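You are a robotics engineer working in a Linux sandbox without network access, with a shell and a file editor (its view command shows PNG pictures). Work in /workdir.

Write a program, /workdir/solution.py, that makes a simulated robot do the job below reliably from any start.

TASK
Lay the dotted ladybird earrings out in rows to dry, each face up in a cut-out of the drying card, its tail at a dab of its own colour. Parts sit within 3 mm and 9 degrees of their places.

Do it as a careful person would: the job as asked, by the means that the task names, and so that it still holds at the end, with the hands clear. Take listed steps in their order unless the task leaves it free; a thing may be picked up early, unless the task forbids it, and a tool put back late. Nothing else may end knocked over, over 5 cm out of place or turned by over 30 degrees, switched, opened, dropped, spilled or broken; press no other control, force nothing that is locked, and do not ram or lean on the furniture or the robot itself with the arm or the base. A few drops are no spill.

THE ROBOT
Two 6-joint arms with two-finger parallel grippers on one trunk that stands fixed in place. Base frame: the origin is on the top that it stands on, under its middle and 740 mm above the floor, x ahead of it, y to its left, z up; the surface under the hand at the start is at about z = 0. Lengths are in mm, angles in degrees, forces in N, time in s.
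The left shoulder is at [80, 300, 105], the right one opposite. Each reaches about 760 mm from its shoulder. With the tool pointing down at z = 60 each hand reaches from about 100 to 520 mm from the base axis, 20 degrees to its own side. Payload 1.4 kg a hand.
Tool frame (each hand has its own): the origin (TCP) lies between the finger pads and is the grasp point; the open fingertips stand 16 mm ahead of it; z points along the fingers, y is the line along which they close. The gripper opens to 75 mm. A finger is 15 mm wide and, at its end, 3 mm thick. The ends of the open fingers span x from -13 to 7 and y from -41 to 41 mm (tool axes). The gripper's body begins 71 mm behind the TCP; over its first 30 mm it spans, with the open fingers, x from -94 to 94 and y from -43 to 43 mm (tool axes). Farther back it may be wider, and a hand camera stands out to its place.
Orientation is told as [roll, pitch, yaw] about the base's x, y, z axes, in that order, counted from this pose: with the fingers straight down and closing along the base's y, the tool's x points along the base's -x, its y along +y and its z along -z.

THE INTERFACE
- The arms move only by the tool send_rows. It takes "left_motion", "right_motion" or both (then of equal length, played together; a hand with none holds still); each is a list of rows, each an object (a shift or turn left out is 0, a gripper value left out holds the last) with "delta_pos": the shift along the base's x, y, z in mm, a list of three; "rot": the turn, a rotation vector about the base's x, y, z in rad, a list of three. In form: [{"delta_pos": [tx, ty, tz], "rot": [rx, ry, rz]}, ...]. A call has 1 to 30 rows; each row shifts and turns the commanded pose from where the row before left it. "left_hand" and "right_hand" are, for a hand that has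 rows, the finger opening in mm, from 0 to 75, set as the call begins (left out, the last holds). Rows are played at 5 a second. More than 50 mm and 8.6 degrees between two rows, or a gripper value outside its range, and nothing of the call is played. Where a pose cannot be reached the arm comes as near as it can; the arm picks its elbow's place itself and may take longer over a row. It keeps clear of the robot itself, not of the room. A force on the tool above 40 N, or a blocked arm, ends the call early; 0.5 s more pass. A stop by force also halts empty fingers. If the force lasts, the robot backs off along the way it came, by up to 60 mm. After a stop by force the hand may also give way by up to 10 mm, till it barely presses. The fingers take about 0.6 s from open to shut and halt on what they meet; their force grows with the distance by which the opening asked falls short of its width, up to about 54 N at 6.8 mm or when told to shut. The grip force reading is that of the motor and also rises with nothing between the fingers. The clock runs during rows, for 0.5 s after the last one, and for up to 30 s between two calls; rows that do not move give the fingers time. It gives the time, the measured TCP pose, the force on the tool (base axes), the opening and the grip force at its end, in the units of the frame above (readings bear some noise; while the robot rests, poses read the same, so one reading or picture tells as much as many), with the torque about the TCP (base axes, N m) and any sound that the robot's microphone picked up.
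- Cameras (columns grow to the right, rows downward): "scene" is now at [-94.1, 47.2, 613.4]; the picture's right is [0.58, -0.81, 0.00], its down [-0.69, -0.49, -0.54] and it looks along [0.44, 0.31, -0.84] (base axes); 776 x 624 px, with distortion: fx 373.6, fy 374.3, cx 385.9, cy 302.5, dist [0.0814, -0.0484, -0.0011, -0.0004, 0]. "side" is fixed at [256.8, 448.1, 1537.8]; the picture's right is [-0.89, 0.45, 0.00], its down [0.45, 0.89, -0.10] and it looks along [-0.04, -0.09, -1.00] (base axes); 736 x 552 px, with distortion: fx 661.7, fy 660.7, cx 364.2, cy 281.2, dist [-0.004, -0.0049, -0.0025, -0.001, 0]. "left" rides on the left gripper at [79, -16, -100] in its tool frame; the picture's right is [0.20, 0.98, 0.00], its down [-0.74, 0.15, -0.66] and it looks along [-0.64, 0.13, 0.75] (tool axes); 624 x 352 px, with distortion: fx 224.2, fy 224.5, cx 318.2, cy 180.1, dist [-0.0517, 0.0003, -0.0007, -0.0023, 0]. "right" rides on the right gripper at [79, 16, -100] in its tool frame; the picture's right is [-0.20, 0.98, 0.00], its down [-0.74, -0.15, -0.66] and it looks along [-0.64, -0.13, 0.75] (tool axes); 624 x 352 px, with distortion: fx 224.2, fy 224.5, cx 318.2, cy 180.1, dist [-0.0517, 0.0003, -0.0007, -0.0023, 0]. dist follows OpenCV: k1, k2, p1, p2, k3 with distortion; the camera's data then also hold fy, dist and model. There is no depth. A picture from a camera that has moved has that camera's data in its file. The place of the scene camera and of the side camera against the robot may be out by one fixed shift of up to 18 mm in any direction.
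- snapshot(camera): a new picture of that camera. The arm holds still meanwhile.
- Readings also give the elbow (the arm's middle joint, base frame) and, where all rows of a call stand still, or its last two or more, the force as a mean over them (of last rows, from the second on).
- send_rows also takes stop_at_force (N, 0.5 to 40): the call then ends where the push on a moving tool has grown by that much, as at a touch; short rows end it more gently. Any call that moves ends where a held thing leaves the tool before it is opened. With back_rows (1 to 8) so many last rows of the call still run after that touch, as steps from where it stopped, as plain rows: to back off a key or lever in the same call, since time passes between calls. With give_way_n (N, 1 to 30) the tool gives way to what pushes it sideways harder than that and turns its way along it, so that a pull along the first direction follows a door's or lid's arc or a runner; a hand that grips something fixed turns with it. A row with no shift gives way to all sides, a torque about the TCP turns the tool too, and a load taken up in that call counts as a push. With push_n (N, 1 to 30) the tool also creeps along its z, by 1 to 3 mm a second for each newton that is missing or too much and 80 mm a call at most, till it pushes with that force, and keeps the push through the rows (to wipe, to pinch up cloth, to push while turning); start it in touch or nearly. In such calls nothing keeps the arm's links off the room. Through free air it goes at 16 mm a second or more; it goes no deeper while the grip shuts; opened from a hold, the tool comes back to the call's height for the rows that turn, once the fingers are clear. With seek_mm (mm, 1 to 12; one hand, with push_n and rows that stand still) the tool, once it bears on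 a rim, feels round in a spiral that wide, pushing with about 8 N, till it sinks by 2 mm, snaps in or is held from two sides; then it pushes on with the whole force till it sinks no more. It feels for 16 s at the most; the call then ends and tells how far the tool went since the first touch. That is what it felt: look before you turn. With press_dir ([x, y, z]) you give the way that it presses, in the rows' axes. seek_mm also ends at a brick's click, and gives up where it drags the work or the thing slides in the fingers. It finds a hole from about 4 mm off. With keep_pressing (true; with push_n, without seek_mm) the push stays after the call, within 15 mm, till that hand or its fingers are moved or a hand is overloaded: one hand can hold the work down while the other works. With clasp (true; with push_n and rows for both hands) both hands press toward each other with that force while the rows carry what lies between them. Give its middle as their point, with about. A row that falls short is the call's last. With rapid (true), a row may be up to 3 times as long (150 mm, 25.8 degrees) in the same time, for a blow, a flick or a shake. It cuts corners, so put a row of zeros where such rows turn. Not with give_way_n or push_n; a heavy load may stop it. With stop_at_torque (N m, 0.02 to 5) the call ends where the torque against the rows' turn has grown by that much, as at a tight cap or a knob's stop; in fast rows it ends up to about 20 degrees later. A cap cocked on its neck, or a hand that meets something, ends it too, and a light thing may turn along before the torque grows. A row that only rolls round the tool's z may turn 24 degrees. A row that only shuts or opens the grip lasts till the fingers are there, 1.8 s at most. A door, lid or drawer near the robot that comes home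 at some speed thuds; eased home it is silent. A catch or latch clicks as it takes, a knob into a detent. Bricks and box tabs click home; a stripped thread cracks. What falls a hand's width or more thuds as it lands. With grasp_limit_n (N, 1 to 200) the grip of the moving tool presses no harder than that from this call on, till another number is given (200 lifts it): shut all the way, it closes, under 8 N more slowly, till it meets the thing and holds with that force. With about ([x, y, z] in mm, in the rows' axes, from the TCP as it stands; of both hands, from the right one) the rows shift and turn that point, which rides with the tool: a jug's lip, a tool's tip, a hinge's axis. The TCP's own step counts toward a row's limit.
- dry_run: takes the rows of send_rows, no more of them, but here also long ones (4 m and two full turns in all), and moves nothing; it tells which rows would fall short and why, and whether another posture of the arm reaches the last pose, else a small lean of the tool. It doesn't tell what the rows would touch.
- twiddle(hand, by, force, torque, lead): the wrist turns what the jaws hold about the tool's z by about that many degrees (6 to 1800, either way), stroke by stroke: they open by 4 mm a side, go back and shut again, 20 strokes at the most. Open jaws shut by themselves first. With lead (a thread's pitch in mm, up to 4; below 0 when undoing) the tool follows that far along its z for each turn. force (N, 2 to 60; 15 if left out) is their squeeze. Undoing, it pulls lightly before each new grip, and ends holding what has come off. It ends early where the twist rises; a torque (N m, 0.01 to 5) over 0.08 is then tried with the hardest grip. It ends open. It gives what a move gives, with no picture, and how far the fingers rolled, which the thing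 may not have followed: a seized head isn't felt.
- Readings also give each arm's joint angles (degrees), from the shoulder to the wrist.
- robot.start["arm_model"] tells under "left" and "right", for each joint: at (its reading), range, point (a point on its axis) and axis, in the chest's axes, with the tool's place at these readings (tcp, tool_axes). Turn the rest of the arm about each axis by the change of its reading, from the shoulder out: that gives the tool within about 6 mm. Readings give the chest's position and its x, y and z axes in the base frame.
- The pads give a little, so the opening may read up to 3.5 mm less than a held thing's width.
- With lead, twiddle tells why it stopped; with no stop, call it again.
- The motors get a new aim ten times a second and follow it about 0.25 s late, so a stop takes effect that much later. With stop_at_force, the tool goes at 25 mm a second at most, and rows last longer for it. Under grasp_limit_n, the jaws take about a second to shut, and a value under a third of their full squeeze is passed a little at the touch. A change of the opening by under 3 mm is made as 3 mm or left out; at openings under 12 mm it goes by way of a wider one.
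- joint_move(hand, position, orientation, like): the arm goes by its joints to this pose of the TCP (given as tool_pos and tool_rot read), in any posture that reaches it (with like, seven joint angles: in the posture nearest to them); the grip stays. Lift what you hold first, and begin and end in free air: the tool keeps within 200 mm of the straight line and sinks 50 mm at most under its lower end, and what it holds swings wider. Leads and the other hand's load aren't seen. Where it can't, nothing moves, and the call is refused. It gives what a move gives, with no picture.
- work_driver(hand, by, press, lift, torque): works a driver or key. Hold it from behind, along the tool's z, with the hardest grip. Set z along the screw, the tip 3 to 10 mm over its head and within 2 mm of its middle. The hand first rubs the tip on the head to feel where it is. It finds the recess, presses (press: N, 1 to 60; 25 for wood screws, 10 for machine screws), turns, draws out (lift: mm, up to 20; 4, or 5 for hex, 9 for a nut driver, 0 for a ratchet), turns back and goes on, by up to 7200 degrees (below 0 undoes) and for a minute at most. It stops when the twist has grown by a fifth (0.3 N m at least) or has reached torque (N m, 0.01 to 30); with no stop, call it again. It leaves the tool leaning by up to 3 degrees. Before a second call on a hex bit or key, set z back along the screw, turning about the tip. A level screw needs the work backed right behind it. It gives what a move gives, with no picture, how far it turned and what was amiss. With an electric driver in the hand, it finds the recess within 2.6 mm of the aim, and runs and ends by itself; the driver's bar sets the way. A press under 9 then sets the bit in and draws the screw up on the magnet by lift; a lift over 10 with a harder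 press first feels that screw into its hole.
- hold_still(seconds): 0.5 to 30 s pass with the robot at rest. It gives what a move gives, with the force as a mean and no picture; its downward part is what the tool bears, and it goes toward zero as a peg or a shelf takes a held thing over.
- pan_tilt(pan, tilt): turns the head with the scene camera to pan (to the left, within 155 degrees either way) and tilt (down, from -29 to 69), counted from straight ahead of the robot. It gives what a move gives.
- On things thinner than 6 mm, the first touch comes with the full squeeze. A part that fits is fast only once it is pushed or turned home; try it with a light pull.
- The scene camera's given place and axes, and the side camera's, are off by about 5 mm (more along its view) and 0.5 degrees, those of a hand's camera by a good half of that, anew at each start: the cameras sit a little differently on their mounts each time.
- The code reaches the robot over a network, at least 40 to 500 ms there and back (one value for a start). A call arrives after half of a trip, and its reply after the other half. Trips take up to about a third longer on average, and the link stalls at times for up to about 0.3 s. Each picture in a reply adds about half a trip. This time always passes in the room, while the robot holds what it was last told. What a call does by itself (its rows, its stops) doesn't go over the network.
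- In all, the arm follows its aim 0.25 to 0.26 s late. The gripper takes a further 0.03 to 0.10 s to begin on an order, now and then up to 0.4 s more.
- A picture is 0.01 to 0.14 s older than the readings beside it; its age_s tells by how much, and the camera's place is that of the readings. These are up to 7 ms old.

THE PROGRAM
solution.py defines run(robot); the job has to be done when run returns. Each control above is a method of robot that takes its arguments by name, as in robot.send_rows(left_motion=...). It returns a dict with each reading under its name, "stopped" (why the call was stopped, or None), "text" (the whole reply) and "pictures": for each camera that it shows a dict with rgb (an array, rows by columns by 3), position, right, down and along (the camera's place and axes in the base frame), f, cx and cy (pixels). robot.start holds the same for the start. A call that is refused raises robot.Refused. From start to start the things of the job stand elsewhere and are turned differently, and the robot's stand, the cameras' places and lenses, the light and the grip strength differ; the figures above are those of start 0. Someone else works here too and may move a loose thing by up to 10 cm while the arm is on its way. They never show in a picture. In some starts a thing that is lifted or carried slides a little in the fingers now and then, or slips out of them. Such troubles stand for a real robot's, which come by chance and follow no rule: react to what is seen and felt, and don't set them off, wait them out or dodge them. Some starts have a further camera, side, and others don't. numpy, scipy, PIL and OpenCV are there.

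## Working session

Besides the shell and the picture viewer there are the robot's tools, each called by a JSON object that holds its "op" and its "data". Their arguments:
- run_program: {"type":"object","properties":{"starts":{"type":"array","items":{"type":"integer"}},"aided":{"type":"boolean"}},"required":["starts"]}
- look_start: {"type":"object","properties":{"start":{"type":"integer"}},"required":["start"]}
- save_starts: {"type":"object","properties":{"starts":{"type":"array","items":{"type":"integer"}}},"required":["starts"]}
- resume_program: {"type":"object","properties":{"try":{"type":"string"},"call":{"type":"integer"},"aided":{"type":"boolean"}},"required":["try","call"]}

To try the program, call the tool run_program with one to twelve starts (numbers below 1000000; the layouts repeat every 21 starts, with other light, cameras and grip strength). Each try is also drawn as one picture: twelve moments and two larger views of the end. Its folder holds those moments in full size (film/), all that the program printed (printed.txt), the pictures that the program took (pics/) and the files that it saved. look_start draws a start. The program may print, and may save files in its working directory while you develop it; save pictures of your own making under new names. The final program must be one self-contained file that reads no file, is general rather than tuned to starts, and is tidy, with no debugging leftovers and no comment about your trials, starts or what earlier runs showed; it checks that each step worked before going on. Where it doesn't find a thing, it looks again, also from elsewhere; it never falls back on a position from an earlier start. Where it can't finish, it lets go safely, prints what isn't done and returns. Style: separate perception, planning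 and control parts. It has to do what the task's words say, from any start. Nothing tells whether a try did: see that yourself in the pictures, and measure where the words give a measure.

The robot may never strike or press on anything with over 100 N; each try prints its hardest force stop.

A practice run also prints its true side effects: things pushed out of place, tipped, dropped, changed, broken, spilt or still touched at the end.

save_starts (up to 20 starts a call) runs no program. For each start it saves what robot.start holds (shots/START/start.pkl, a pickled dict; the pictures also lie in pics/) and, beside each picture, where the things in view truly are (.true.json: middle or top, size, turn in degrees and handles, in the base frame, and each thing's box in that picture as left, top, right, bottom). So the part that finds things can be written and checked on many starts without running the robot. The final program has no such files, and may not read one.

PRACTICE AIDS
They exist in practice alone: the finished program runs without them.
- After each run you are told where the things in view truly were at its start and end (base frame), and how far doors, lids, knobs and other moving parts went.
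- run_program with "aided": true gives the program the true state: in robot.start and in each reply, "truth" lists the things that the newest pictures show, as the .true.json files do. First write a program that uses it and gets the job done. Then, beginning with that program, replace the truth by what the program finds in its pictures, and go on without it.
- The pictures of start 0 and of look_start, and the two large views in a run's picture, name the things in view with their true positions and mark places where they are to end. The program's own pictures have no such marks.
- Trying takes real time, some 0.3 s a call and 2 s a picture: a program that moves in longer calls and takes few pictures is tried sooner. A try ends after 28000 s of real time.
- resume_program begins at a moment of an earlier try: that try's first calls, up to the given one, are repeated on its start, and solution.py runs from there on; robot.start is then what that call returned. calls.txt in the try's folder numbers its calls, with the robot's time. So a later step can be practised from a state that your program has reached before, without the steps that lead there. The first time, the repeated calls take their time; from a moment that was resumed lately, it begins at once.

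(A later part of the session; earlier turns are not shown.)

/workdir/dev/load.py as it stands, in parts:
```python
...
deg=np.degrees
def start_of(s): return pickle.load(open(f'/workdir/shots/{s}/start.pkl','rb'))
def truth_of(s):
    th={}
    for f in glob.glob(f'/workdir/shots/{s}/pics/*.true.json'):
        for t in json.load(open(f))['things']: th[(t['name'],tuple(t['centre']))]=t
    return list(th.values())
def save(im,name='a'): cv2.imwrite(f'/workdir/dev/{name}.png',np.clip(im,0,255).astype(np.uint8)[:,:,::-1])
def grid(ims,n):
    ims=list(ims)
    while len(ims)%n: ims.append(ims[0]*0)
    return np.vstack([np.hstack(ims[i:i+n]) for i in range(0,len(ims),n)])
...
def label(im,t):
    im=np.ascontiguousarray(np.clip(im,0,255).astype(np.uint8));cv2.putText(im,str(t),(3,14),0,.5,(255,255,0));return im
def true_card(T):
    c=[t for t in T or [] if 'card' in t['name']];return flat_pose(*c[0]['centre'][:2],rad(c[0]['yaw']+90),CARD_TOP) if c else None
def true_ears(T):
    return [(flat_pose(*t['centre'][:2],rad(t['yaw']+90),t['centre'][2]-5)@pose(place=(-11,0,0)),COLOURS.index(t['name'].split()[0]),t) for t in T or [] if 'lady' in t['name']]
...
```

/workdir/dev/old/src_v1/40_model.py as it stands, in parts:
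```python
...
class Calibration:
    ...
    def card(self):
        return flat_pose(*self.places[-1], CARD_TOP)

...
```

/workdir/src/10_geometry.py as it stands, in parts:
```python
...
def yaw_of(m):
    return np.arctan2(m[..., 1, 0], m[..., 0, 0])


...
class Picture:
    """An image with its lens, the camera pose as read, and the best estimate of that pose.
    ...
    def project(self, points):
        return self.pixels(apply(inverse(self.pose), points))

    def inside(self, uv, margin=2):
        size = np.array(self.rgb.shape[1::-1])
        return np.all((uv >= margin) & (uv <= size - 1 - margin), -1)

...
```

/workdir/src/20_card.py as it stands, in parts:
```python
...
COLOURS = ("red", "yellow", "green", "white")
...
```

```bash
cd /workdir; cat dev/load.py dev/ed.py; cat dev/s6.py; cat dev/p1.py; ls dev runs shots
```

```text
import glob,pickle,json,sys,time
for f in sorted(glob.glob('/workdir/src/[0-8]*.py')): exec(compile(open(f).read(),f,'exec'))
np.set_printoptions(suppress=True,linewidth=190,precision=2)
deg=np.degrees
def start_of(s): return pickle.load(open(f'/workdir/shots/{s}/start.pkl','rb'))
def truth_of(s):
    th={}
    for f in glob.glob(f'/workdir/shots/{s}/pics/*.true.json'):
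        for t in json.load(open(f))['things']: th[(t['name'],tuple(t['centre']))]=t
    return list(th.values())
def save(im,name='a'): cv2.imwrite(f'/workdir/dev/{name}.png',np.clip(im,0,255).astype(np.uint8)[:,:,::-1])
def grid(ims,n):
    ims=list(ims)
    while len(ims)%n: ims.append(ims[0]*0)
    return np.vstack([np.hstack(ims[i:i+n]) for i in range(0,len(ims),n)])
def draw_fit(p,seen,size=200,txt='',mm=32):
    c=apply(seen,np.array([[9,0,3.]]));at=p.pixels(c)[0];r=mm*p.focal[0]/c[0,2];k=size/(2*r)
    M=np.array([[k,0,size/2-k*at[0]],[0,k,size/2-k*at[1]]]);im=np.ascontiguousarray(np.clip(cv2.warpAffine(p.rgb,M,(size,size),flags=cv2.INTER_CUBIC),0,255).astype(np.uint8))
    for P,col in((np.array([(x,s*y,8.5) for x,y,_,_ in MARKS[:3] for s in(-1,1)]),(0,255,255)),(HOOK,(0,80,255)),(np.array([[8.4,0,7.]]),(255,0,255))):
        for u in p.pixels(apply(seen,P))*k+M[:,2]:cv2.circle(im,tuple(int(v) for v in u*16),16,col,-1,cv2.LINE_AA,4)
    for i,t in enumerate(txt.split('\n')):cv2.putText(im,t,(2,11+12*i),0,.38,(255,255,0))
    return im
def log_of(run): return pickle.load(open(glob.glob(f'/workdir/runs/{run}/log.pkl')[0] if glob.glob(f'/workdir/runs/{run}/log.pkl') else glob.glob(f'/workdir/runs/{run}*/log.pkl')[0],'rb'))
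def pic_of(l):
    p=Picture.__new__(Picture);p.rgb=l[3].astype('f');p.focal,p.centre,p.dist,p.read_pose,p.pose=l[4:9];p.tool,p.mount,p.opening,p.tag=l[9],l[10],l[11],l[2];return p
class FakeRobot:
    def __init__(s,st): s.start=st
class Run:
    def __init__(s,name):
        s.dir=(glob.glob(f'/workdir/runs/{name}') or sorted(glob.glob(f'/workdir/runs/{name}*')))[0];s.log=pickle.load(open(s.dir+'/log.pkl','rb'));s.start=s.log[0][1]
        s.files=sorted((f for f in glob.glob(s.dir+'/pics/*.png') if not f.split('/')[-1].startswith('000_')),key=lambda f:int(f.split('/')[-1].split('_')[0]))
        s.info={l[1]:l[2] for l in s.log if l[0]=='pic'};s.trace=open(s.dir+'/trace.txt').read().split('\n')
    def job(s,i):
        d=s.info[i];j=Job(FakeRobot(s.start));sc=j.scene;sc.card,sc.filled,sc.votes,sc.head.numbers=d['card'],d['filled'].copy(),d['votes'].copy(),d['head'];sc.loose=[Earring(*e) for e in d['loose']]
        for a,x in zip(j.arms,d['arms']):
            a.model.adopt(x['numbers']);a.read,a.command,a.held,a.opening,a.parked,a.calibrated=[x[k] for k in 'read command held opening parked calibrated'.split()]
        return j
    def pic(s,i):
        d=s.info[i];p=Picture.__new__(Picture);f=s.files[i-1] if i else s.dir+'/pics/000_scene.png';assert d['cam'] in f.split('/')[-1],(f,d['cam'])
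        p.rgb=cv2.imread(f)[:,:,::-1].astype('f');p.focal,p.centre,p.dist,p.read_pose,p.pose,p.neutral=[d[k] for k in 'focal centre dist read_pose pose neutral'.split()];j=s.job(i);p.job=j;p.cam=d['cam'];p.truth=d['truth'];p.i=i
        if d['cam']=='scene':
            p.hidden=robot_cover(p.pose,[MAST]+[c for a in j.arms for c in arm_capsules(a.kinematics,a.links)],[a.kinematics.base for a in j.arms])
        else:
            p.arm=j.arms[d['cam']=='right'];p.hidden=hand_cover(p.arm.model.mount,p.arm.opening)
        return p
    def at(s,word): return [(int(l[6:].split()[0]),l) for l in s.trace if word in l and l[5:6]=='p']
def label(im,t):
    im=np.ascontiguousarray(np.clip(im,0,255).astype(np.uint8));cv2.putText(im,str(t),(3,14),0,.5,(255,255,0));return im
def true_card(T):
    c=[t for t in T or [] if 'card' in t['name']];return flat_pose(*c[0]['centre'][:2],rad(c[0]['yaw']+90),CARD_TOP) if c else None
def true_ears(T):
    return [(flat_pose(*t['centre'][:2],rad(t['yaw']+90),t['centre'][2]-5)@pose(place=(-11,0,0)),COLOURS.index(t['name'].split()[0]),t) for t in T or [] if 'lady' in t['name']]
def set_pic(o):
    p=Picture.__new__(Picture);p.rgb=o['rgb'].astype('f');p.focal,p.centre,p.dist=o['lens'];p.pose,p.read_pose,p.neutral=o['pose'],o['read_pose'],o['neutral'];p.hidden=hand_cover(o['mount'],o['opening']);return p
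def load_sets(pat='*'): return [o for f in sorted(glob.glob(f'/workdir/dev/sets/{pat}.pkl')) for o in pickle.load(open(f,'rb'))]
def edit(p,pairs):
    p='/workdir/src/'+p;s=open(p).read()
    for a,b in pairs:
        if isinstance(a,tuple):
            i=s.index(a[0]);j=s.index(a[1],i) if a[1] else len(s);s=s[:i]+b+s[j:]
        else:
            assert s.count(a)==1,(p,a,s.count(a));s=s.replace(a,b)
    open(p,'w').write(s)
exec(open('/workdir/dev/load.py').read())
V=pickle.load(open('/workdir/dev/seatviews.pkl','rb'));G={}
for v in V:G.setdefault(v[:2],[]).append(v)
rows=[]
for k,vs in G.items():
    E=np.array([v[3] for v in vs]);M=np.array([v[4] for v in vs]);sl=-E[:,:2]/E[:,2:]
    A=np.vstack([np.c_[np.ones(len(E)),0*sl[:,0],sl[:,0]],np.c_[0*sl[:,0],np.ones(len(E)),sl[:,1]]]);b=np.r_[M[:,0],M[:,1]]
    w=np.tile(E[:,2]/np.linalg.norm(E,axis=1)*150/np.linalg.norm(E,axis=1),2)/.3
    H=(A.T*w**2)@A+np.diag([.1,.1,.1]);x=np.linalg.solve(H,(A.T*w**2)@b);sd=np.sqrt(np.diag(np.linalg.inv(H)))
    rows.append((k,len(vs),x,sd[2],np.std(A@x-b),deg(np.median(M[:,2])),max(v[5] for v in vs),max(v[6] for v in vs),vs[0][7],M[0,:2]))
for r in rows:
    if r[0][0].endswith('t4') or r[6]>13 or r[7]>0 or abs(r[2][2])>.8:print(r[0][0][4:],r[0][1],r[1],r[2],'sd %.2f res %.2f yaw %.1f'%r[3:6],*r[6:])
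for run in sorted({r[0][0] for r in rows}):
  for h in 'lr':
    for e in('0,','180'):
        x=np.array([r[2] for r in rows if r[0][0]==run and r[8] and r[8][0]==h and r[8][1:].startswith(e)])
        if len(x):print(run,h,e,len(x),x.mean(0),x.std(0))
exec(open('/workdir/dev/r2.py').read().split("if __name__")[0])
def gname(g):
    i=np.abs(GRASPS-g).sum((1,2)).argmin();return ((0,180)[i//7%2],(0,13,-13,26,-26,39,-39)[i//14],(0,10,-10,20,-20,29,-29)[i%7])
for run in sys.argv[1:]:
    job,P,T,ok=offline_job(run);sc=job.scene;pl=job.planner
    E,W=true_earrings(sc,T);sc.loose=E;sc.votes=np.eye(4)[[0,0,1,1,2,2,3,3,2,2,3,3,0,0,1,1]]
    a=min(job.arms,key=lambda arm:np.linalg.norm(arm.kinematics.base-sc.card[:3,3]));a.parked=False;a.read=a.command=HOME
    t0=time.time();V=pl.card_views(a,11);print(run,a.hand,'views',len(V),pl.risk(a,a.model.solve(V),75),'home',pl.risk(a,HOME[None]),'%.1f'%(time.time()-t0));a.calibrated=True
    for c in range(4):
      n=0
      while job.candidates(c) and n<12:
        n+=1;e=min(job.candidates(c),key=pl.urgency);t0=time.time();t=pl.transfer(e);t1=time.time()
        if t is None: print('  NONE',e.place[:2,3]);sc.loose.remove(e);continue
        for b in job.arms:
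            if b is t.arm and b.parked:b.read=b.command=HOME
            b.parked=b is not t.arm
        a=t.arm;a.calibrated=True;r=[]
        dest=sc.card@SEATS[t.slot] if t.slot is not None else t.spot
        for g in (e.place,dest):
            q=a.model.solve(raised(g@t.grasp,HOVER));path=pl.route(a,q,OPEN);r.append(None if path is None else (len(path),round(float(pl.risk(a,path).max()),1),int(a.kinematics.tool(path)[:,2,3].max())));a.read=a.command=q
        print('  ',c,e.place[:2,3].round(),round(deg(yaw_of(e.place))),a.hand,gname(t.grasp),'%.1f'%t.cost,t.slot,None if t.spot is None else t.spot[:2,3],r,'%.1f %.1f'%(t1-t0,time.time()-t1))
        if t.slot is None:e.place=t.spot;e.handled+=1
        else:sc.loose.remove(e);sc.filled[t.slot]=True
dev:
a.png
build.sh
cal_005_start15.pkl
cal_006_start15.pkl
dry.pkl
e1.py
e10.py
e11.py
e12.py
e13.py
e14.py
e15.py
e16.py
e2.pkl
e2.py
e20.py
e21.py
e22.py
e23.py
e3.py
e4.py
e5.py
e6.py
e7.py
e8.py
e9.py
ed.py
exp_head.py
f1.py
f2.py
fing.pkl
fingfit.pkl
lib0.py
load.py
m0.png
m1.png
m2.png
m3.png
mkset.py
mont.py
old
p1.py
poses.pkl
q1.py
q2.py
q3.py
q4.py
q5.py
r1.py
r2.py
r3.py
res.pkl
round.pkl
s1.py
s2.py
s3.py
s4.py
s5.py
s6.py
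seatset.pkl
seatviews.pkl
sets
shape.pkl
summ.py
t.sh
t1.py
t10.py
t11.py
t12.py
t2.py
t3.py
t4.py
t5.py
t6.py
t7.py
t8.py
t9.py
trace.py
true_008.pkl
true_009.pkl
v1.py
v2.py
v3.py
v4.py
v5.py
v6.py
v7.py
v8.py
views.pkl
x1.py
x2.py
x3.py
x4.py
x5.py
x6.py
x_common.py

runs:
003_start15
004_start15
005_start15
006_start15
007_start15
008_start15
009_start15
010_start15
011_start15
012_start15
013_start0
013_start1
013_start12
013_start14
013_start15
013_start17
013_start18
013_start19
013_start20
013_start6
013_start7
013_start9
014_start10
015_start15
016_start15
017_start0
017_start15
017_start6
017_start9
018_start11
018_start13
018_start16
018_start2
018_start3
018_start4
018_start5
018_start8

shots:
0
1
10
11
12
13
14
15
16
17
18
19
2
20
21
22
3
4
42
5
6
7
8
9
```

```bash
cd /workdir; cat dev/r2.py; cat > dev/h1.py <<'E'
exec(open('/workdir/dev/load.py').read())
for s in range(21):
    T=truth_of(s);st=start_of(s);card=true_card(T);E=true_ears(T)
    bases=[np.array(st['arm_model'][h]['point'][0][:2]) for h in('left','right')]
    R=[min(np.linalg.norm(e[0][:2,3]-b) for b in bases) for e in E]
    hard=[(COLOURS[e[1]][0],*e[0][:2,3].round().astype(int).tolist(),int(deg(yaw_of(e[0]))),'r%d'%r) for e,r in zip(E,R) if r<150 or r>480 or e[0][0,3]<90 or abs(e[0][1,3])>700]
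    print(s,len(E),bases[0],round(st['chest position'][2]),card[:2,3].round(),int(deg(yaw_of(card))),hard)
E
python3 dev/h1.py
```

```text
exec(open('/workdir/dev/load.py').read())
class FakeRobot:
    def __init__(s,st): s.start=st
def offline_job(run):
    L=log_of(run);st=[l for l in L if l[0]=='start'][0][1];job=Job(FakeRobot(st))
    first=job.scene_picture(st['pictures']['scene']);P=[];T={}
    for e in st['truth']:T[(e['name'],tuple(e['centre']))]=e
    for l in L:
        if l[0]=='scene' and l[1]!='shape':
            for a,q in zip(job.arms,l[4]):a.read=a.command=q
            P.append(job.scene_picture(l[2]))
        if l[0] in('scene','hand'):
            for e in l[3]:T[(e['name'],tuple(e['centre']))]=e
    for a in job.arms:a.read=a.command=PARK;a.parked=True
    ok=job.scene.find_card(P);job.scene.survey(P,[first])
    return job,P,list(T.values()),ok
def draw_room(sc):
    top=sc.room.top;im=(top.rgb*128*top.valid[...,None]).clip(0,255).astype(np.uint8);im[sc.room.taken]=im[sc.room.taken]*(1,.6,.6)
    im[sc.unseen]=im[sc.unseen]//2+(0,0,60)
    for e in sc.loose:r,cc=top.cells(e.place[:3,3]);cv2.circle(im,(int(cc),int(r)),9,[(255,0,0),(255,255,0),(0,255,0),(255,255,255)][e.colour],1)
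    for p in apply(sc.card,DABS):r,cc=top.cells(p);cv2.circle(im,(int(cc),int(r)),1,(0,255,255),1)
    return im.transpose(1,0,2)[::-1,::-1]
def true_earrings(sc,T):
    tc=[t for t in T if 'card' in t['name']][0];W=sc.card@inverse(flat_pose(*tc['centre'][:2],rad(tc['yaw']+90),CARD_TOP))
    return [Earring(W@flat_pose(*t['centre'][:2],rad(t['yaw']+90))@pose(place=(-11,0,0)),COLOURS.index(t['name'].split()[0]),True) for t in T if 'lady' in t['name']],W
if __name__=='__main__':
  ims=[]
  for run in sys.argv[1:]:
    t0=time.time();job,P,T,ok=offline_job(run+'/' if 0 else run);sc=job.scene;t1=time.time()
    E,W=true_earrings(sc,T)
    D=np.array([[apart(e.place,l.place) for l in sc.loose] for e in E])
    print(run,ok,len(E),'lift %.0f'%sc.head.numbers[6],'W',pose_step(W)[[0,1,5]]*[1,1,57],'dabs',''.join(map(str,sc.dabs)),'walls',sc.room.walls,'missed',[(e.place[:2,3].round().tolist(),e.colour) for e,d in zip(E,D) if d.min()>15],'err %.1f'%D.min(1)[D.min(1)<15].max(),'wrongcol',sum(sc.loose[d.argmin()].colour!=e.colour for e,d in zip(E,D) if d.min()<15),'false',[(l.place[:2,3].round().tolist(),l.colour) for l,d in zip(sc.loose,D.T) if d.min()>15],'%.1fs'%(t1-t0))
    ims.append(draw_room(sc))
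  save(grid(ims,2))
0 15 [ 60. 300.] 105 [275. 360.] 0 [('r', 50, 143, 31, 'r157'), ('y', 237, 770, -154, 'r502'), ('y', 40, 619, 48, 'r319'), ('g', 147, 303, 83, 'r86')]
1 15 [ 60. 300.] 105 [263.  59.] -2 [('g', 126, -174, 124, 'r142'), ('g', 172, 294, -126, 'r112')]
2 15 [ 60. 300.] 105 [276.   6.] 3 [('y', 183, 262, -67, 'r128'), ('g', 84, -139, 49, 'r162'), ('g', -25, 119, 111, 'r200'), ('r', 185, -291, -20, 'r124')]
3 15 [ 60. 300.] 105 [275. 160.] 0 [('r', 125, -180, 167, 'r135'), ('y', -14, 343, 66, 'r85'), ('g', 139, 258, -127, 'r89')]
4 15 [ 60. 300.] 105 [242.  78.] 92 [('r', 58, -128, -22, 'r172')]
5 15 [ 60. 300.] 105 [244.  61.] -3 [('r', 164, -249, 133, 'r115'), ('g', 86, -109, 110, 'r192'), ('g', 207, 314, 146, 'r147'), ('r', 193, -318, 3, 'r134')]
6 15 [ 60. 300.] 105 [245.   2.] 102 [('g', 152, 200, -79, 'r135')]
7 15 [ 60. 300.] 105 [261. 342.] 0 [('r', 116, 217, 13, 'r100'), ('g', 84, 100, 65, 'r201'), ('g', 20, 422, 85, 'r128')]
8 15 [ 60. 300.] 105 [251.  -1.] -98 [('y', 44, 183, -94, 'r118'), ('g', 115, 187, -14, 'r126')]
9 15 [ 60. 300.] 105 [223. 306.] -3 [('r', 73, -7, -14, 'r293'), ('y', 22, 431, 131, 'r136'), ('g', 68, 135, 146, 'r165'), ('g', 55, 500, 88, 'r200')]
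10 15 [ 60. 300.] 105 [225. 410.] 0 [('r', 78, 97, -114, 'r203'), ('y', 211, 746, 68, 'r470'), ('y', 77, 623, -16, 'r323'), ('g', 126, 183, -72, 'r133'), ('w', 385, 666, -68, 'r489'), ('g', 25, 450, -157, 'r154')]
11 15 [ 60. 300.] 105 [275. 160.] 0 [('r', 22, -138, -44, 'r166'), ('y', 167, 403, -108, 'r149'), ('g', 84, -25, -36, 'r276'), ('g', 133, 248, -123, 'r89')]
12 15 [ 60. 300.] 105 [234. 198.] 0 [('r', 40, -128, -75, 'r172'), ('y', 114, 422, 171, 'r133'), ('g', -45, 151, -51, 'r182'), ('g', -62, 408, 39, 'r162')]
13 15 [ 60. 300.] 105 [247. 361.] 1 [('w', 430, 623, 38, 'r491')]
14 15 [ 60. 300.] 105 [270. 351.] 0 [('r', 17, 166, -51, 'r141'), ('y', 191, 778, -52, 'r495'), ('g', 115, 174, 169, 'r137'), ('w', 500, 701, 20, 'r595'), ('g', 62, 485, -54, 'r184')]
15 15 [ 60. 300.] 105 [261. -48.] 0 [('y', 159, 315, 29, 'r100')]
16 15 [ 60. 300.] 105 [297. -28.] -1 []
17 15 [ 60. 300.] 105 [215. 235.] 176 [('g', 40, 79, 118, 'r221'), ('w', 497, 22, 18, 'r517'), ('g', 89, 461, 20, 'r163')]
18 15 [ 60. 300.] 105 [332. -28.] 3 []
19 15 [ 60. 300.] 105 [241. -42.] -11 [('r', 123, -336, -3, 'r72'), ('y', 193, 265, 173, 'r137'), ('g', 61, -139, -148, 'r160'), ('g', 72, 61, -56, 'r239')]
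20 15 [ 60. 300.] 105 [239. -47.] -133 [('r', 177, -324, 82, 'r119'), ('y', 44, 166, -35, 'r134'), ('g', 198, -242, -37, 'r149')]
```

```bash
cd /workdir; cat > dev/h2.py <<'E'
exec(open('/workdir/dev/load.py').read())
ims=[]
for s,xy in [(19,(123,-336)),(3,(-14,343)),(7,(116,217)),(12,(-62,408)),(9,(22,431)),(0,(147,303))]:
    st=start_of(s)
    for cam in ('side','scene'):
        if cam not in st['pictures']: continue
        p=Picture(st['pictures'][cam]);uv=p.project(np.array([[*xy,0.]]))[0]
        if not p.inside(uv[None])[0]: continue
        r=70 if cam=='side' else 120;k=200/r
        M=np.array([[k,0,200-k*uv[0]],[0,k,200-k*uv[1]]]);im=cv2.warpAffine(p.rgb,M,(400,400),flags=cv2.INTER_CUBIC)
        im=label(im,f'{s} {cam} {xy}');cv2.circle(im,(200,200),25,(0,255,255),1);ims.append(im)
save(grid(ims,4))
E
python3 dev/h2.py
```

```text
(no output)
```

View /workdir/dev/a.png

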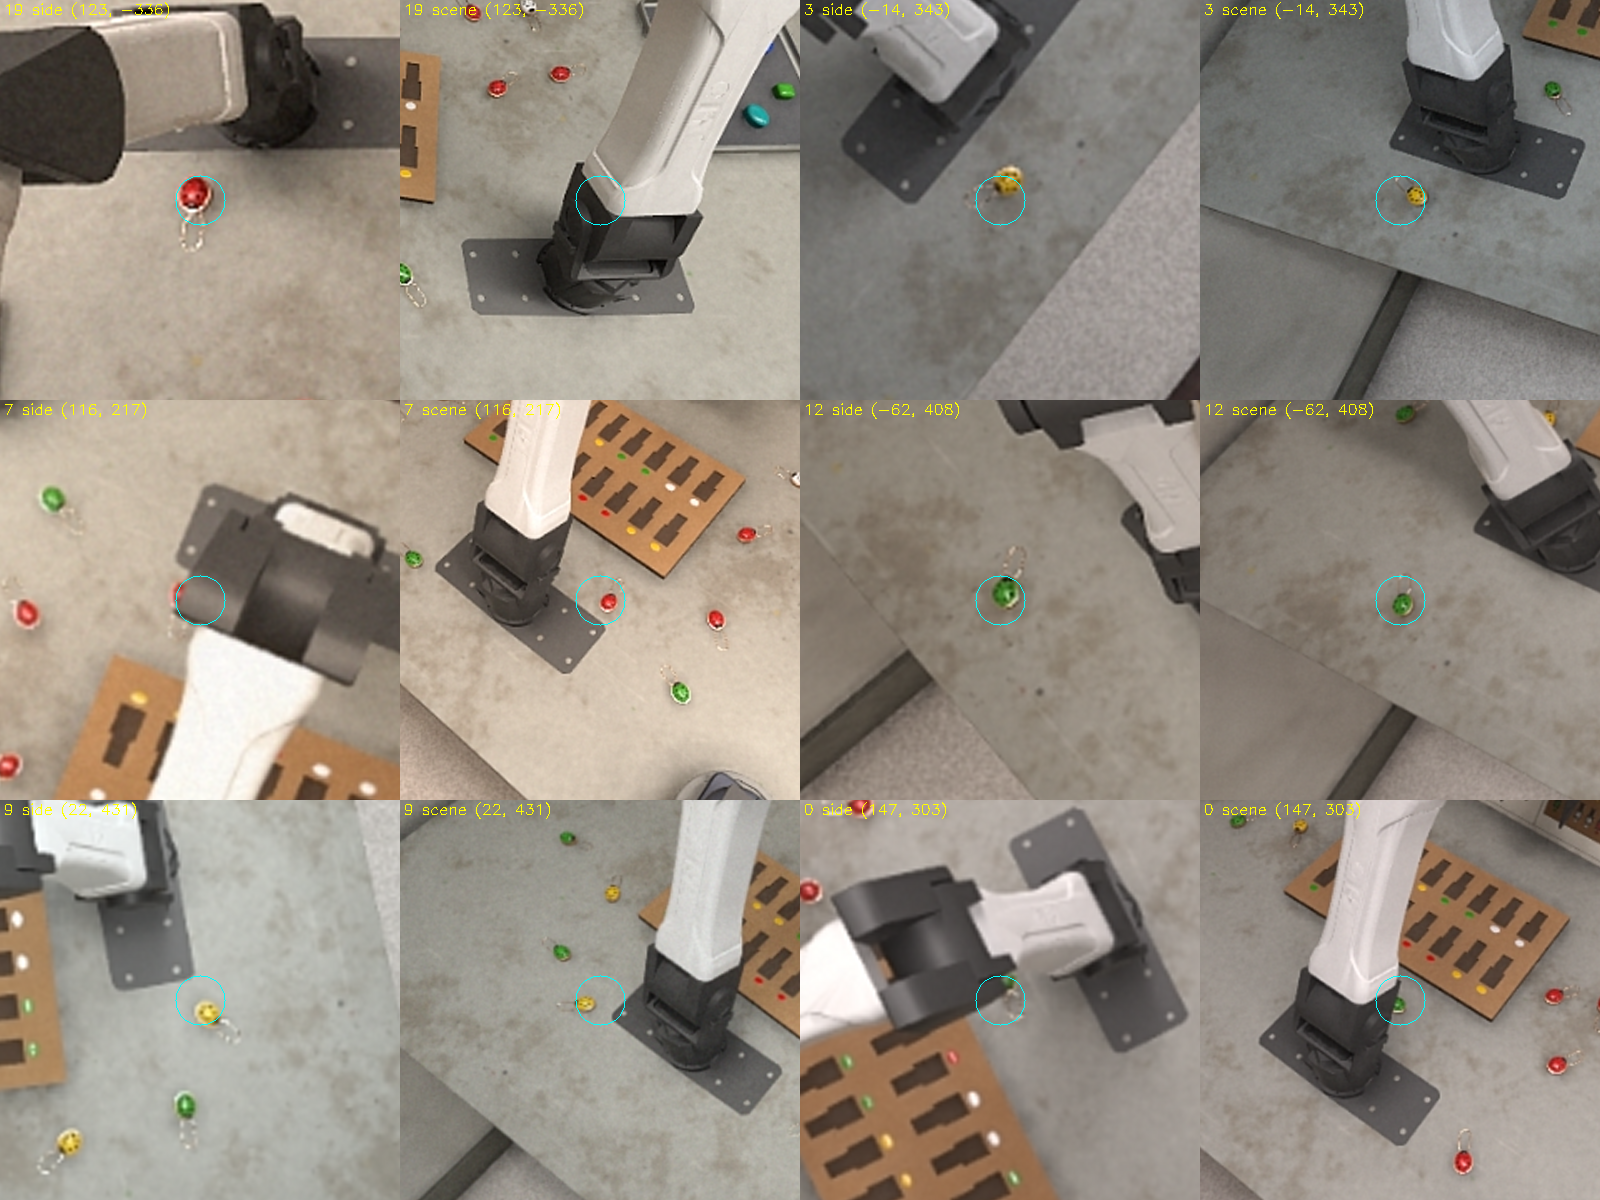

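```bash
cd /workdir; grep -l "dry" dev/*.py; for f in dev/q1.py dev/q2.py dev/q3.py dev/q4.py dev/q5.py; do echo "## $f"; cut -c1-330 $f | head -30; done; python3 -c "
import pickle
d=pickle.load(open('/workdir/dev/dry.pkl','rb'));print(type(d),len(d));print(str(d[0] if isinstance(d,list) else d)[:800])"
```

```text
dev/t2.py
dev/t3.py
dev/t7.py
dev/trace.py
dev/x5.py
## dev/q1.py
exec(open('/workdir/dev/load.py').read())
R=Run('016');out=[]
for i,d in R.info.items():
    if d["cam"]=="scene" or i<18:continue
    a=d['arms'][d['cam']=='right']
    if a['held'] is not None or a['opening']>40:continue
    C=true_card(d['truth'])
    if C is None:continue
    p=R.pic(i);sc=p.job.scene;seats=sc.card@SEATS
    near=[s for s in range(16) if apart(seats[s],p.arm.tool)<60]
    if not near:continue
    card=sc.track_card(p)
    if card is None:print('lost',i);continue
    for s in near:
        seat=card@SEATS[s];seen=inverse(p.pose)@seat
        if not p.shows(apply(seen,DOTS)).all():continue
        E=[(e,c,t) for e,c,t in true_ears(d['truth']) if apart(e,C@SEATS[s])<16]
        lab='empty' if not E else 'seated' if len(E)==1 and E[0][2]['centre'][2]==13 and E[0][2]['tilt']==0 else 'off'
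        out.append((i,s,lab,seat,E[0][1] if E else -1,pose_step(inverse(C@SEATS[s])@E[0][0]) if E else None))
pickle.dump(out,open('/workdir/dev/seatset.pkl','wb'))
from collections import Counter;print(Counter((o[2],o[4]) for o in out))
## dev/q2.py
exec(open('/workdir/dev/load.py').read())
EarringFit.face_up=property(lambda s:True)
R=Run('016');S=pickle.load(open('/workdir/dev/seatset.pkl','rb'));rows=[];ims=[]
for i,s,lab,seat,c,tm in S:
    p=R.pic(i);c=p.job.scene.dabs[s];f=fit_lying(p,seat,c,5,rad(np.arange(-15,16,5)))
    if f is None:continue
    m=pose_step(inverse(seat)@p.pose@f.seen)[[0,1,5]]*[1,1,57.3];rows.append((lab,c,f.dots,f.seam,f.hook,f.head,f.body,*m,f.seen[2,3]))
    if lab!='empty':ims.append(draw_fit(p,f.seen,150,'%d %s\nd%.2f k%.2f b%.2f\n%.1f %.1f %.1f'%(i,lab,f.dots,f.hook,f.body,*m)))
for key in sorted(set(r[:2] for r in rows)):
    A=np.array([r[2:] for r in rows if r[:2]==key],float);print(key,len(A));print(np.percentile(A,[0,50,100],0))
save(grid(ims[::max(1,len(ims)//72)][:72],12))
## dev/q3.py
exec(open('/workdir/dev/r2.py').read().split("if __name__")[0].replace("job.scene.survey(P,[first])","pass"))
ims=[]
def ev(name,sc,groups,T):
    E,W=true_earrings(sc,T);tr=[[],[],[],[]];fa=[]
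    for p in sum(groups,[]):p.pose=sc.head.camera(p.read_pose)
    tops=[TopView(g,TABLE_MIDDLE,TABLE_HALF,2.5,3.) for g in groups];S=[[s for s in find_spots(t) if lies_on_table(t,s[0])] for t in tops]
    room=Room(tops[0],groups[0][1].pose[:3,3],sc.card,[s[0] for s in sum(S,[])])
    for k,(top,sp) in enumerate(zip(tops,S)):
        for pl,c,st in sp:
            if not(room.is_table(pl) and sc.from_card(pl)[0]>4):continue
            ok=min(np.linalg.norm(pl[:2]-e.place[:2,3]) for e in E)<15
            (tr[c] if ok else fa).append(round(float(st),2) if ok else (k,*pl[:2].astype(int).tolist(),int(c),round(float(st),2)))
            if c==3 or not ok:
                r,cc=top.cells(pl);im=cv2.getRectSubPix(top.rgb*128,(28,28),(float(cc),float(r)));ims.append(label(cv2.resize(im,(84,84),interpolation=cv2.INTER_CUBIC),('%.2f' if ok else 'F%.2f')%st))
    print(name,'min',[min(t,default=0) for t in tr],'false',fa)
for run in ['014_start10']+['013_start%d'%s for s in (0,1,6,7,9,12,14,15,17,18,19,20)]:
    job,P,T,ok=offline_job(run);L=log_of(run);st=[l for l in L if l[0]=='start'][0][1];ev(run,job.scene,[P,[Job(FakeRobot(st)).scene_picture(st['pictures']['scene'])]],T)
R=Run('016')
for i in (15,51,85):
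    P=[R.pic(k) for k in (i,i+1,i+2)];ev(i,P[2].job.scene,[P],sum((p.truth for p in P),[]))
save(grid(ims,20))
## dev/q4.py
exec(open('/workdir/dev/r2.py').read().split("if __name__")[0])
R=Run('016');P=[R.pic(k) for k in (508,509,510)];job=P[2].job;sc=job.scene;sc.loose=[];sc.survey(P,[]);pl=job.planner
M={l[1]:l for l in R.log if l[0]=='move'}
for c,h in((1691,1),(2083,0),(3347,1)):
    a=job.arms[h];q=a.kinematics.joints(read_tool(M[c][2],a.hand));cen,rr=pl.bulk(a,a.model.true_joints(q[None]),30);cen=apply(a.model.stand,cen)[0]
    cl=sc.room.clearance(cen)-rr;print(c,deg(q),'room',cl.min().round(),cen[cl.argmin()],'fore',cl[-8:],'robot',pl.robot_clearance(a,q[None],30),pl.risk(a,q[None]))
    if c==1691:print(cen[-8:]);C=cen
im=P[2].rgb.copy()
for u in P[2].project(C[-8:]):cv2.circle(im,tuple(int(v) for v in u),3,(255,0,0),-1)
d=draw_room(sc);save(np.hstack([im,np.pad(d,((0,im.shape[0]-d.shape[0]),(0,0),(0,0)))]))
## dev/q5.py
exec(open('/workdir/dev/load.py').read())
R=Run('016');K=np.array([1,1,1,57.3,57.3,57.3]);D=[]
H=[l for l in R.log if l[0]=='held'];last=None
for _,i,held,r in H[:420]:
    p=R.pic(i);a=p.arm;e=[x for x in p.job.scene.loose if not x[2]] if 0 else None
    E=true_ears(p.truth);tip=(a.tool@held)[:3,3];c=min(E,key=lambda x:np.linalg.norm(x[0][:3,3]-tip+apply(p.job.scene.card,np.zeros((1,3)))[0]*[1,1,0]-(true_card(p.truth)[:3,3]*[1,1,0] if true_card(p.truth) is not None else p.job.scene.card[:3,3]*[1,1,0]-[6,-5,0])))[1]
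    if last is None or not np.allclose(last[0],held): 
        if p.job.scene.from_card(tip)[0]>0 and last is None or r is not None and not (last and np.allclose(last[0],held)):
            ref=fit_held(p,a.model.mount,held,c);last=(r,ref);continue
    n=fit_held(p,a.model.mount,last[1],c) if last[1] is not None else None
    if n is None:print('none',i);continue
    D.append((i,c,*(pose_step(inverse(last[1])@n)*K)[[0,1,5]]))
D=np.array(D);print(len(D),np.percentile(D[:,2:],[0,2,25,50,75,98,100],0))
<class 'list'> 260
(0, 13, "the arm would meet the robot's body", 9.0, 0.0, array([[ 0.38700079,  0.20104322,  1.62764524,  1.23759699,  0.01828385,
        -0.04240475],
       [ 0.55486105,  0.22477936,  1.66258015,  1.12074741,  0.03666131,
        -0.30395121],
       [ 0.72272131,  0.2485155 ,  1.69751506,  1.00389783,  0.05503876,
        -0.56549766],
       [ 0.89058157,  0.27225163,  1.73244997,  0.88704825,  0.07341621,
        -0.82704411],
       [ 1.05844182,  0.29598777,  1.76738488,  0.77019867,  0.09179366,
        -1.08859056],
       [ 1.22630208,  0.31972391,  1.80231979,  0.65334908,  0.11017112,
        -1.35013702],
       [ 1.39416234,  0.34346005,  1.8372547 ,  0.5364995 ,  0.12854857,
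        -1.61168347],
       [ 1.5620226 ,  0.36719618,  1.87218961,  0.41964992,  0.14692602,
     
```

```bash
cd /workdir; grep -h "REPLY" runs/017*/trace.txt runs/018*/trace.txt runs/016*/trace.txt | cut -c1-420 | head -20; cat dev/x6.py | cut -c1-250 | head -50
```

```text
 313 p 99   469s    REPLY dry_run left hand would fall short: row 27, 28, 29 (row 27: the arm would meet the robot's body; short by 6.0 mm and 2.0 degrees; another posture of the arm reaches the last pose)
 314 p 99   469s    REPLY dry_run left hand would fall short: row 26 (row 26: the arm would meet the robot's body; short by 6.0 mm and 1.0 degrees; another posture of the arm reaches the last pose)
 315 p 99   469s    REPLY dry_run left hand would fall short: row 26, 27, 28, 29 (row 26: the arm would meet the robot's body; short by 4.0 mm and 1.0 degrees; another posture of the arm reaches the last pose)
 328 p102   500s    REPLY dry_run left hand would fall short: row 20 (row 20: the arm would meet the robot's body; short by 5.0 mm and 1.0 degrees; another posture of the arm reaches the last pose)
 329 p102   500s    REPLY dry_run left hand would fall short: row 26 (row 26: the arm would meet the robot's body; short by 7.0 mm and 1.0 degrees; another posture of the arm reaches the last pose)
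 330 p102   500s    REPLY dry_run left hand would fall short: row 19 (row 19: the arm would meet the robot's body; short by 8.0 mm and 1.0 degrees; another posture of the arm reaches the last pose)
 347 p106   537s    REPLY dry_run left hand would fall short: row 2 (row 2: the arm would meet the robot's body; short by 4.0 mm and 0.0 degrees; another posture of the arm reaches the last pose)
 364 p110   576s    REPLY dry_run left hand would fall short: row 26, 27, 28, 29 (row 26: the arm would meet the robot's body; short by 7.0 mm and 1.0 degrees; another posture of the arm reaches the last pose)
 365 p110   576s    REPLY dry_run left hand would fall short: row 27, 28, 29 (row 27: the arm would meet the robot's body; short by 8.0 mm and 1.0 degrees; another posture of the arm reaches the last pose)
 122 p 39   211s    REPLY dry_run left hand would fall short: row 1, 2, 3 (row 1: the arm would meet the robot's body; short by 9.0 mm and 1.0 degrees; another posture of the arm reaches the last pose)
 142 p 44   256s    REPLY dry_run left hand would fall short: row 1, 2, 3 (row 1: the arm would meet the robot's body; short by 14.0 mm and 1.0 degrees; another posture of the arm reaches the last pose)
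 448 p142   729s    REPLY send_rows ('stopped in row 6 (left hand): the arm was blocked (hand on something outside); the commanded pose is now the measured one', ['left_ft_force: [-0.6, 0.3, 0.3]', 'left_finger_force: 0.0', 'right_ft_force: [0.0, 0.8, 0.2]', 'right_finger_force: 0.1'])
1691 p511  2848s    REPLY send_rows ('stopped in row 20 (right hand): the arm was blocked (forearm on something outside); the commanded pose is now the measured one', ['left_ft_force: [-0.2, -1.1, 0.4]', 'left_finger_force: 0.0', 'right_ft_force: [3.4, -1.3, 1.1]', 'right_finger_force: 0.0'])
2066 p604  3666s    REPLY dry_run left hand would fall short: row 2, 3 (row 2: the arm would meet the robot's body; short by 9.0 mm and 0.0 degrees; another posture of the arm reaches the last pose)
2083 p608  3710s    REPLY send_rows (None, ['left_ft_force: [3.8, -2.2, 2.7]', 'left_finger_force: 0.3', "left hand out of reach, approached as far as the arm can: row 30 (row 30: the arm would meet the robot's body; short by 3.0 mm and 1.0 degrees)", 'right_ft_force: [-1.1, -0.4, -1.1]', 'right_finger_force: 0.0'])
2098 p611  3741s    REPLY dry_run left hand would fall short: row 21 (row 21: the arm would meet the robot's body; short by 4.0 mm and 2.0 degrees; another posture of the arm reaches the last pose)
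3159 p969  5294s     REPLY dry_run left hand would fall short: row 11, 12 (row 11: the arm would meet the robot's body; short by 14.0 mm and 5.0 degrees; another posture of the arm reaches the last pose)
3160 p969  5294s     REPLY dry_run left hand would fall short: row 12, 13 (row 12: the arm would meet the robot's body; short by 8.0 mm and 2.0 degrees; another posture of the arm reaches the last pose)
3347 p1015  5700s     REPLY send_rows (None, ['left_ft_force: [0.0, -0.9, -1.9]', 'left_finger_force: 0.0', 'right_ft_force: [-1.5, -2.2, 3.1]', 'right_finger_force: 0.0', "right hand out of reach, approached as far as the arm can: row 10 (row 10: the arm would meet the robot's body; short by 3.0 mm and 2.0 degrees)"])
3808 p1128  6712s    REPLY dry_run right hand would fall short: row 14 (row 14: the arm can't take that pose from this posture; short by 4.0 mm and 2.0 degrees; another posture of the arm reaches the last pose)
HOME, UPRIGHT, PARK = rad([[0, -20, 110, 82, 0, 0], [0, -36, 88, 10, 0, 0], [0, -50, 58, 10, 0, 0]])
def scene(robot, arms, tag):
    r = robot.snapshot(camera="scene")
    LOG.append(("scene", tag, r["pictures"]["scene"], r.get("truth"), [a.links for a in arms], [a.opening for a in arms]))

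def work(robot):
    arms = [Arm(robot, h) for h in ("left", "right")]
    LOG.append(("start", robot.start, [a.links for a in arms]))
    for a in arms:
        a.follow(jline(a, np.r_[a.links[0], HOME[1:]]), 30); a.follow(jline(a, HOME)); a.follow(jline(a, UPRIGHT)); a.swing(PARK)
    for pan, tilt in ((50, 58), (0, 60), (-50, 58)):
        robot.pan_tilt(pan=pan, tilt=tilt); scene(robot, arms, "fold")
    for a in arms:
        a.swing(UPRIGHT); a.follow(jline(a, HOME))

def run(robot):
    try:
        work(robot)
    finally:
        pickle.dump(LOG, open("log.pkl", "wb"))
```

```bash
cd /workdir; for f in dev/x5.py dev/t2.py dev/t3.py dev/t7.py; do echo "## $f"; cut -c1-300 $f | head -30; done
```

```text
## dev/x5.py
N = np.array([130, 126, 115.])
K = np.array([1, 1, 1, 57.3, 57.3, 57.3])

def dry(robot, arm):
    rng = np.random.default_rng(0); k = arm.kinematics; n = 0
    while n < 260:
        mast = n % 3 == 0
        a = rng.uniform(-np.pi, np.pi); at = (np.array([-10, 0]) + rng.uniform(60, 190) * np.array([np.cos(a), np.sin(a)])) if mast else k.base[:2] + rng.uniform(60, 170) * np.array([np.cos(a), np.sin(a)])
        if at[0] < -70: continue
        T = pose(axis_turn(2, rng.uniform(-np.pi, np.pi)) @ Rotation.from_rotvec(np.r_[rad(rng.uniform(-25, 25, 2)), 0]).as_matrix() @ TOOL_DOWN, np.r_[at, rng.uniform(16, 50)])
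        q = k.joints(T)
        if k.slack(q) < rad(3): continue
        d = T[:2, 3] - k.base[:2]; d = d / np.linalg.norm(d) * 120 if not mast else (T[:2, 3] - (-10, 0)) / np.linalg.norm(T[:2, 3] - (-10, 0)) * 120
        P = [pose(place=(*(d * f), 0)) @ T for f in np.linspace(1, -.4, 22)]; Q = k.joints(np.array(P))
        good = k.slack(Q) > rad(2)
        if not good[:14].all(): continue
        Q = Q[:22 if good.all() else good.argmin()]
        Q = np.vstack([np.linspace(arm.command, Q[0], 9)[1:-1], Q]); Ts = k.tool(np.vstack([arm.command, Q]))
        rows = [{"delta_pos": (b - a)[:3, 3].tolist(), "rot": pose_step(b @ inverse(a))[3:].tolist()} for a, b in zip(Ts, Ts[1:])]
        try: r = robot.dry_run(right_motion=rows)
        except robot.Refused as e: r = {"text": "refused " + str(e)}
        LOG.append(("dry", Q, r)); n += 1

def trial(robot, arm, ear, turn, pitch, roll, h):
    G = grip_of(rad(turn), rad(pitch), h, rad(roll))
    goto(arm, raised(ear @ grip_of(0, 0, 0), 40), 28)
    p = snap(arm, "pre"); f = fit_lying(p, ear, N, arm.hidden(), 12); ear = p.pose @ f.seen
    goto(arm, raised(ear @ G, 25)); arm.follow(arm.line(raised(ear @ G, 4)))
    arm.settle(inverse(G), lambda: raised(ear, 4 if h == 0 else 0), np.r_[1.2, 1.2, 2.5 if h == 0 else .5, rad([2, 2, 2.5])])
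    if h == 0: arm.touch_down(ear @ G)
## dev/t2.py
exec(open('/workdir/dev/load.py').read())
L=log_of('011')
mv=[l for l in L if l[0]=='move']
for l in mv[-4:]:
    print({k:v for k,v in l[3].items() if k.startswith('right') or k in('stopped','t')})
print(mv[-1][3]['text'])
D=[l for l in L if l[0]=='dry']
print(len(D))
for d in D[:6]: print(d[2].keys(), d[2]['text'][:900]); print()
## dev/t3.py
exec(open('/workdir/dev/load.py').read())
import re,collections
L=log_of('011')
D=[l for l in L if l[0]=='dry']
k=Kinematics(start_of(15),'right')
c=collections.Counter();rec=[]
for i,(_,Q,r) in enumerate(D):
    t=r['text']
    m=re.search(r'row (\d+): ([^;]*); short by ([\d.]+) mm and ([\d.]+)',t)
    c[m.group(2) if m else t[:60]]+=1
    if m: rec.append((i,int(m.group(1)),m.group(2),float(m.group(3)),float(m.group(4)),Q))
    else: rec.append((i,0,'',0,0,Q))
print(c)
print(collections.Counter(r[1] for r in rec))
print(D[0][2]['right hand would fall short'])
pickle.dump(rec,open('dev/dry.pkl','wb'))
for i,row,why,s,a,Q in rec[:90]:
    if row>8:
        T=k.tool(Q[row-1]); print(i,'mast' if i%3==0 else 'base',row,s,a,T[:3,3].round(),deg(Q[row-1]).round(),'yaw',deg(yaw_of(T@pose(TOOL_DOWN))).round())
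## dev/t7.py
exec(open('/workdir/dev/load.py').read())
rec=pickle.load(open('dev/dry.pkl','rb'));k=Kinematics(start_of(15),'right')
L=log_of('013_start15')
print([l[2]['position'] for l in L if l[0]=='scene'][:3])
def hand(w,side,X):
    b=w+X['slab']
    P=[(0,s*(w+2),10,6) for s in(-1,1)]+[(x,s*(w+4),-12,6) for s in(-1,1) for x in(-22,2)]+[(x,s*(w+12),-38,12) for s in(-1,1) for x in(-28,0)]
    P+=[(x,y,-68,18) for x in(-76,-41,-6) for y in np.linspace(-b+18,b-18,4)]
    P+=[(-44,0,z,32) for z in(-105,-135,-170)]+[(X['camx'],side*16,X['camz'],X['cam']),(25,side*10,-115,12),(50,side*13,-112,12)]
    return np.array(P,float)
def seg(p,a,b):
    d=b-a;t=np.clip(((p-a)*d).sum(-1)/(d*d).sum(-1),0,1);return np.linalg.norm(p-a-t[...,None]*d,axis=-1)
def clear(Q,X,det=False):
    u,f,w,t=k.frames(Q);H=hand(37.5,1,X)
    W=np.array([(X['m5x'],0,74,X['m5']),(0,0,0,38),(0,0,40,35)])
    p=np.concatenate([apply(t,H[:,:3]),apply(w,W[:,:3])],1);r=np.r_[H[:,3],W[:,3]]
    b=k.base*(1,1,0)
    c1=seg(p,b,b+(0,0,X['baseh']))-r-X['base']
    s=apply(u,np.array([[0,0,0.],[0,0,264]]));c2=seg(p,s[:,:1],s[:,1:])-r-X['up'];c2[:,-2:]=99
    c4=seg(p,s[:,:1],s[:,:1]+1e-3)-r-X['sh']
    c3=seg(p,np.array([X['mx'],0,0.]),np.array([X['mx2'],0,400.]))-r-X['mast']
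    c5=np.linalg.norm(np.maximum(np.abs(p-b-(X['px'],X['py'],0))-(X['phx'],X['phy'],X['ph']),0),axis=-1)-r-X['pr']
    c6=np.linalg.norm(np.maximum(np.abs(p-(X['fx'],0,0))-(X['fhx'],X['fhy'],X['fh']),0),axis=-1)-r-X['fr']
    C=np.stack([c1,c2,c3,c4,c5,c6],1)
    if det: return [np.unravel_index(c.argmin(),c.shape) for c in C]
    return C.min((1,2))
B=[];F=[];ids=[]
for i,row,why,s,a,Q in rec:
    if row>8 and 'body' in why:
        step=np.linalg.norm(k.tool(Q[row-1])[:3,3]-k.tool(Q[row-2])[:3,3]);B.append(Q[row-1]+(Q[row-2]-Q[row-1])*min(s/step,1.4));ids.append(i);F+=list(Q[7:row-2:3])
```

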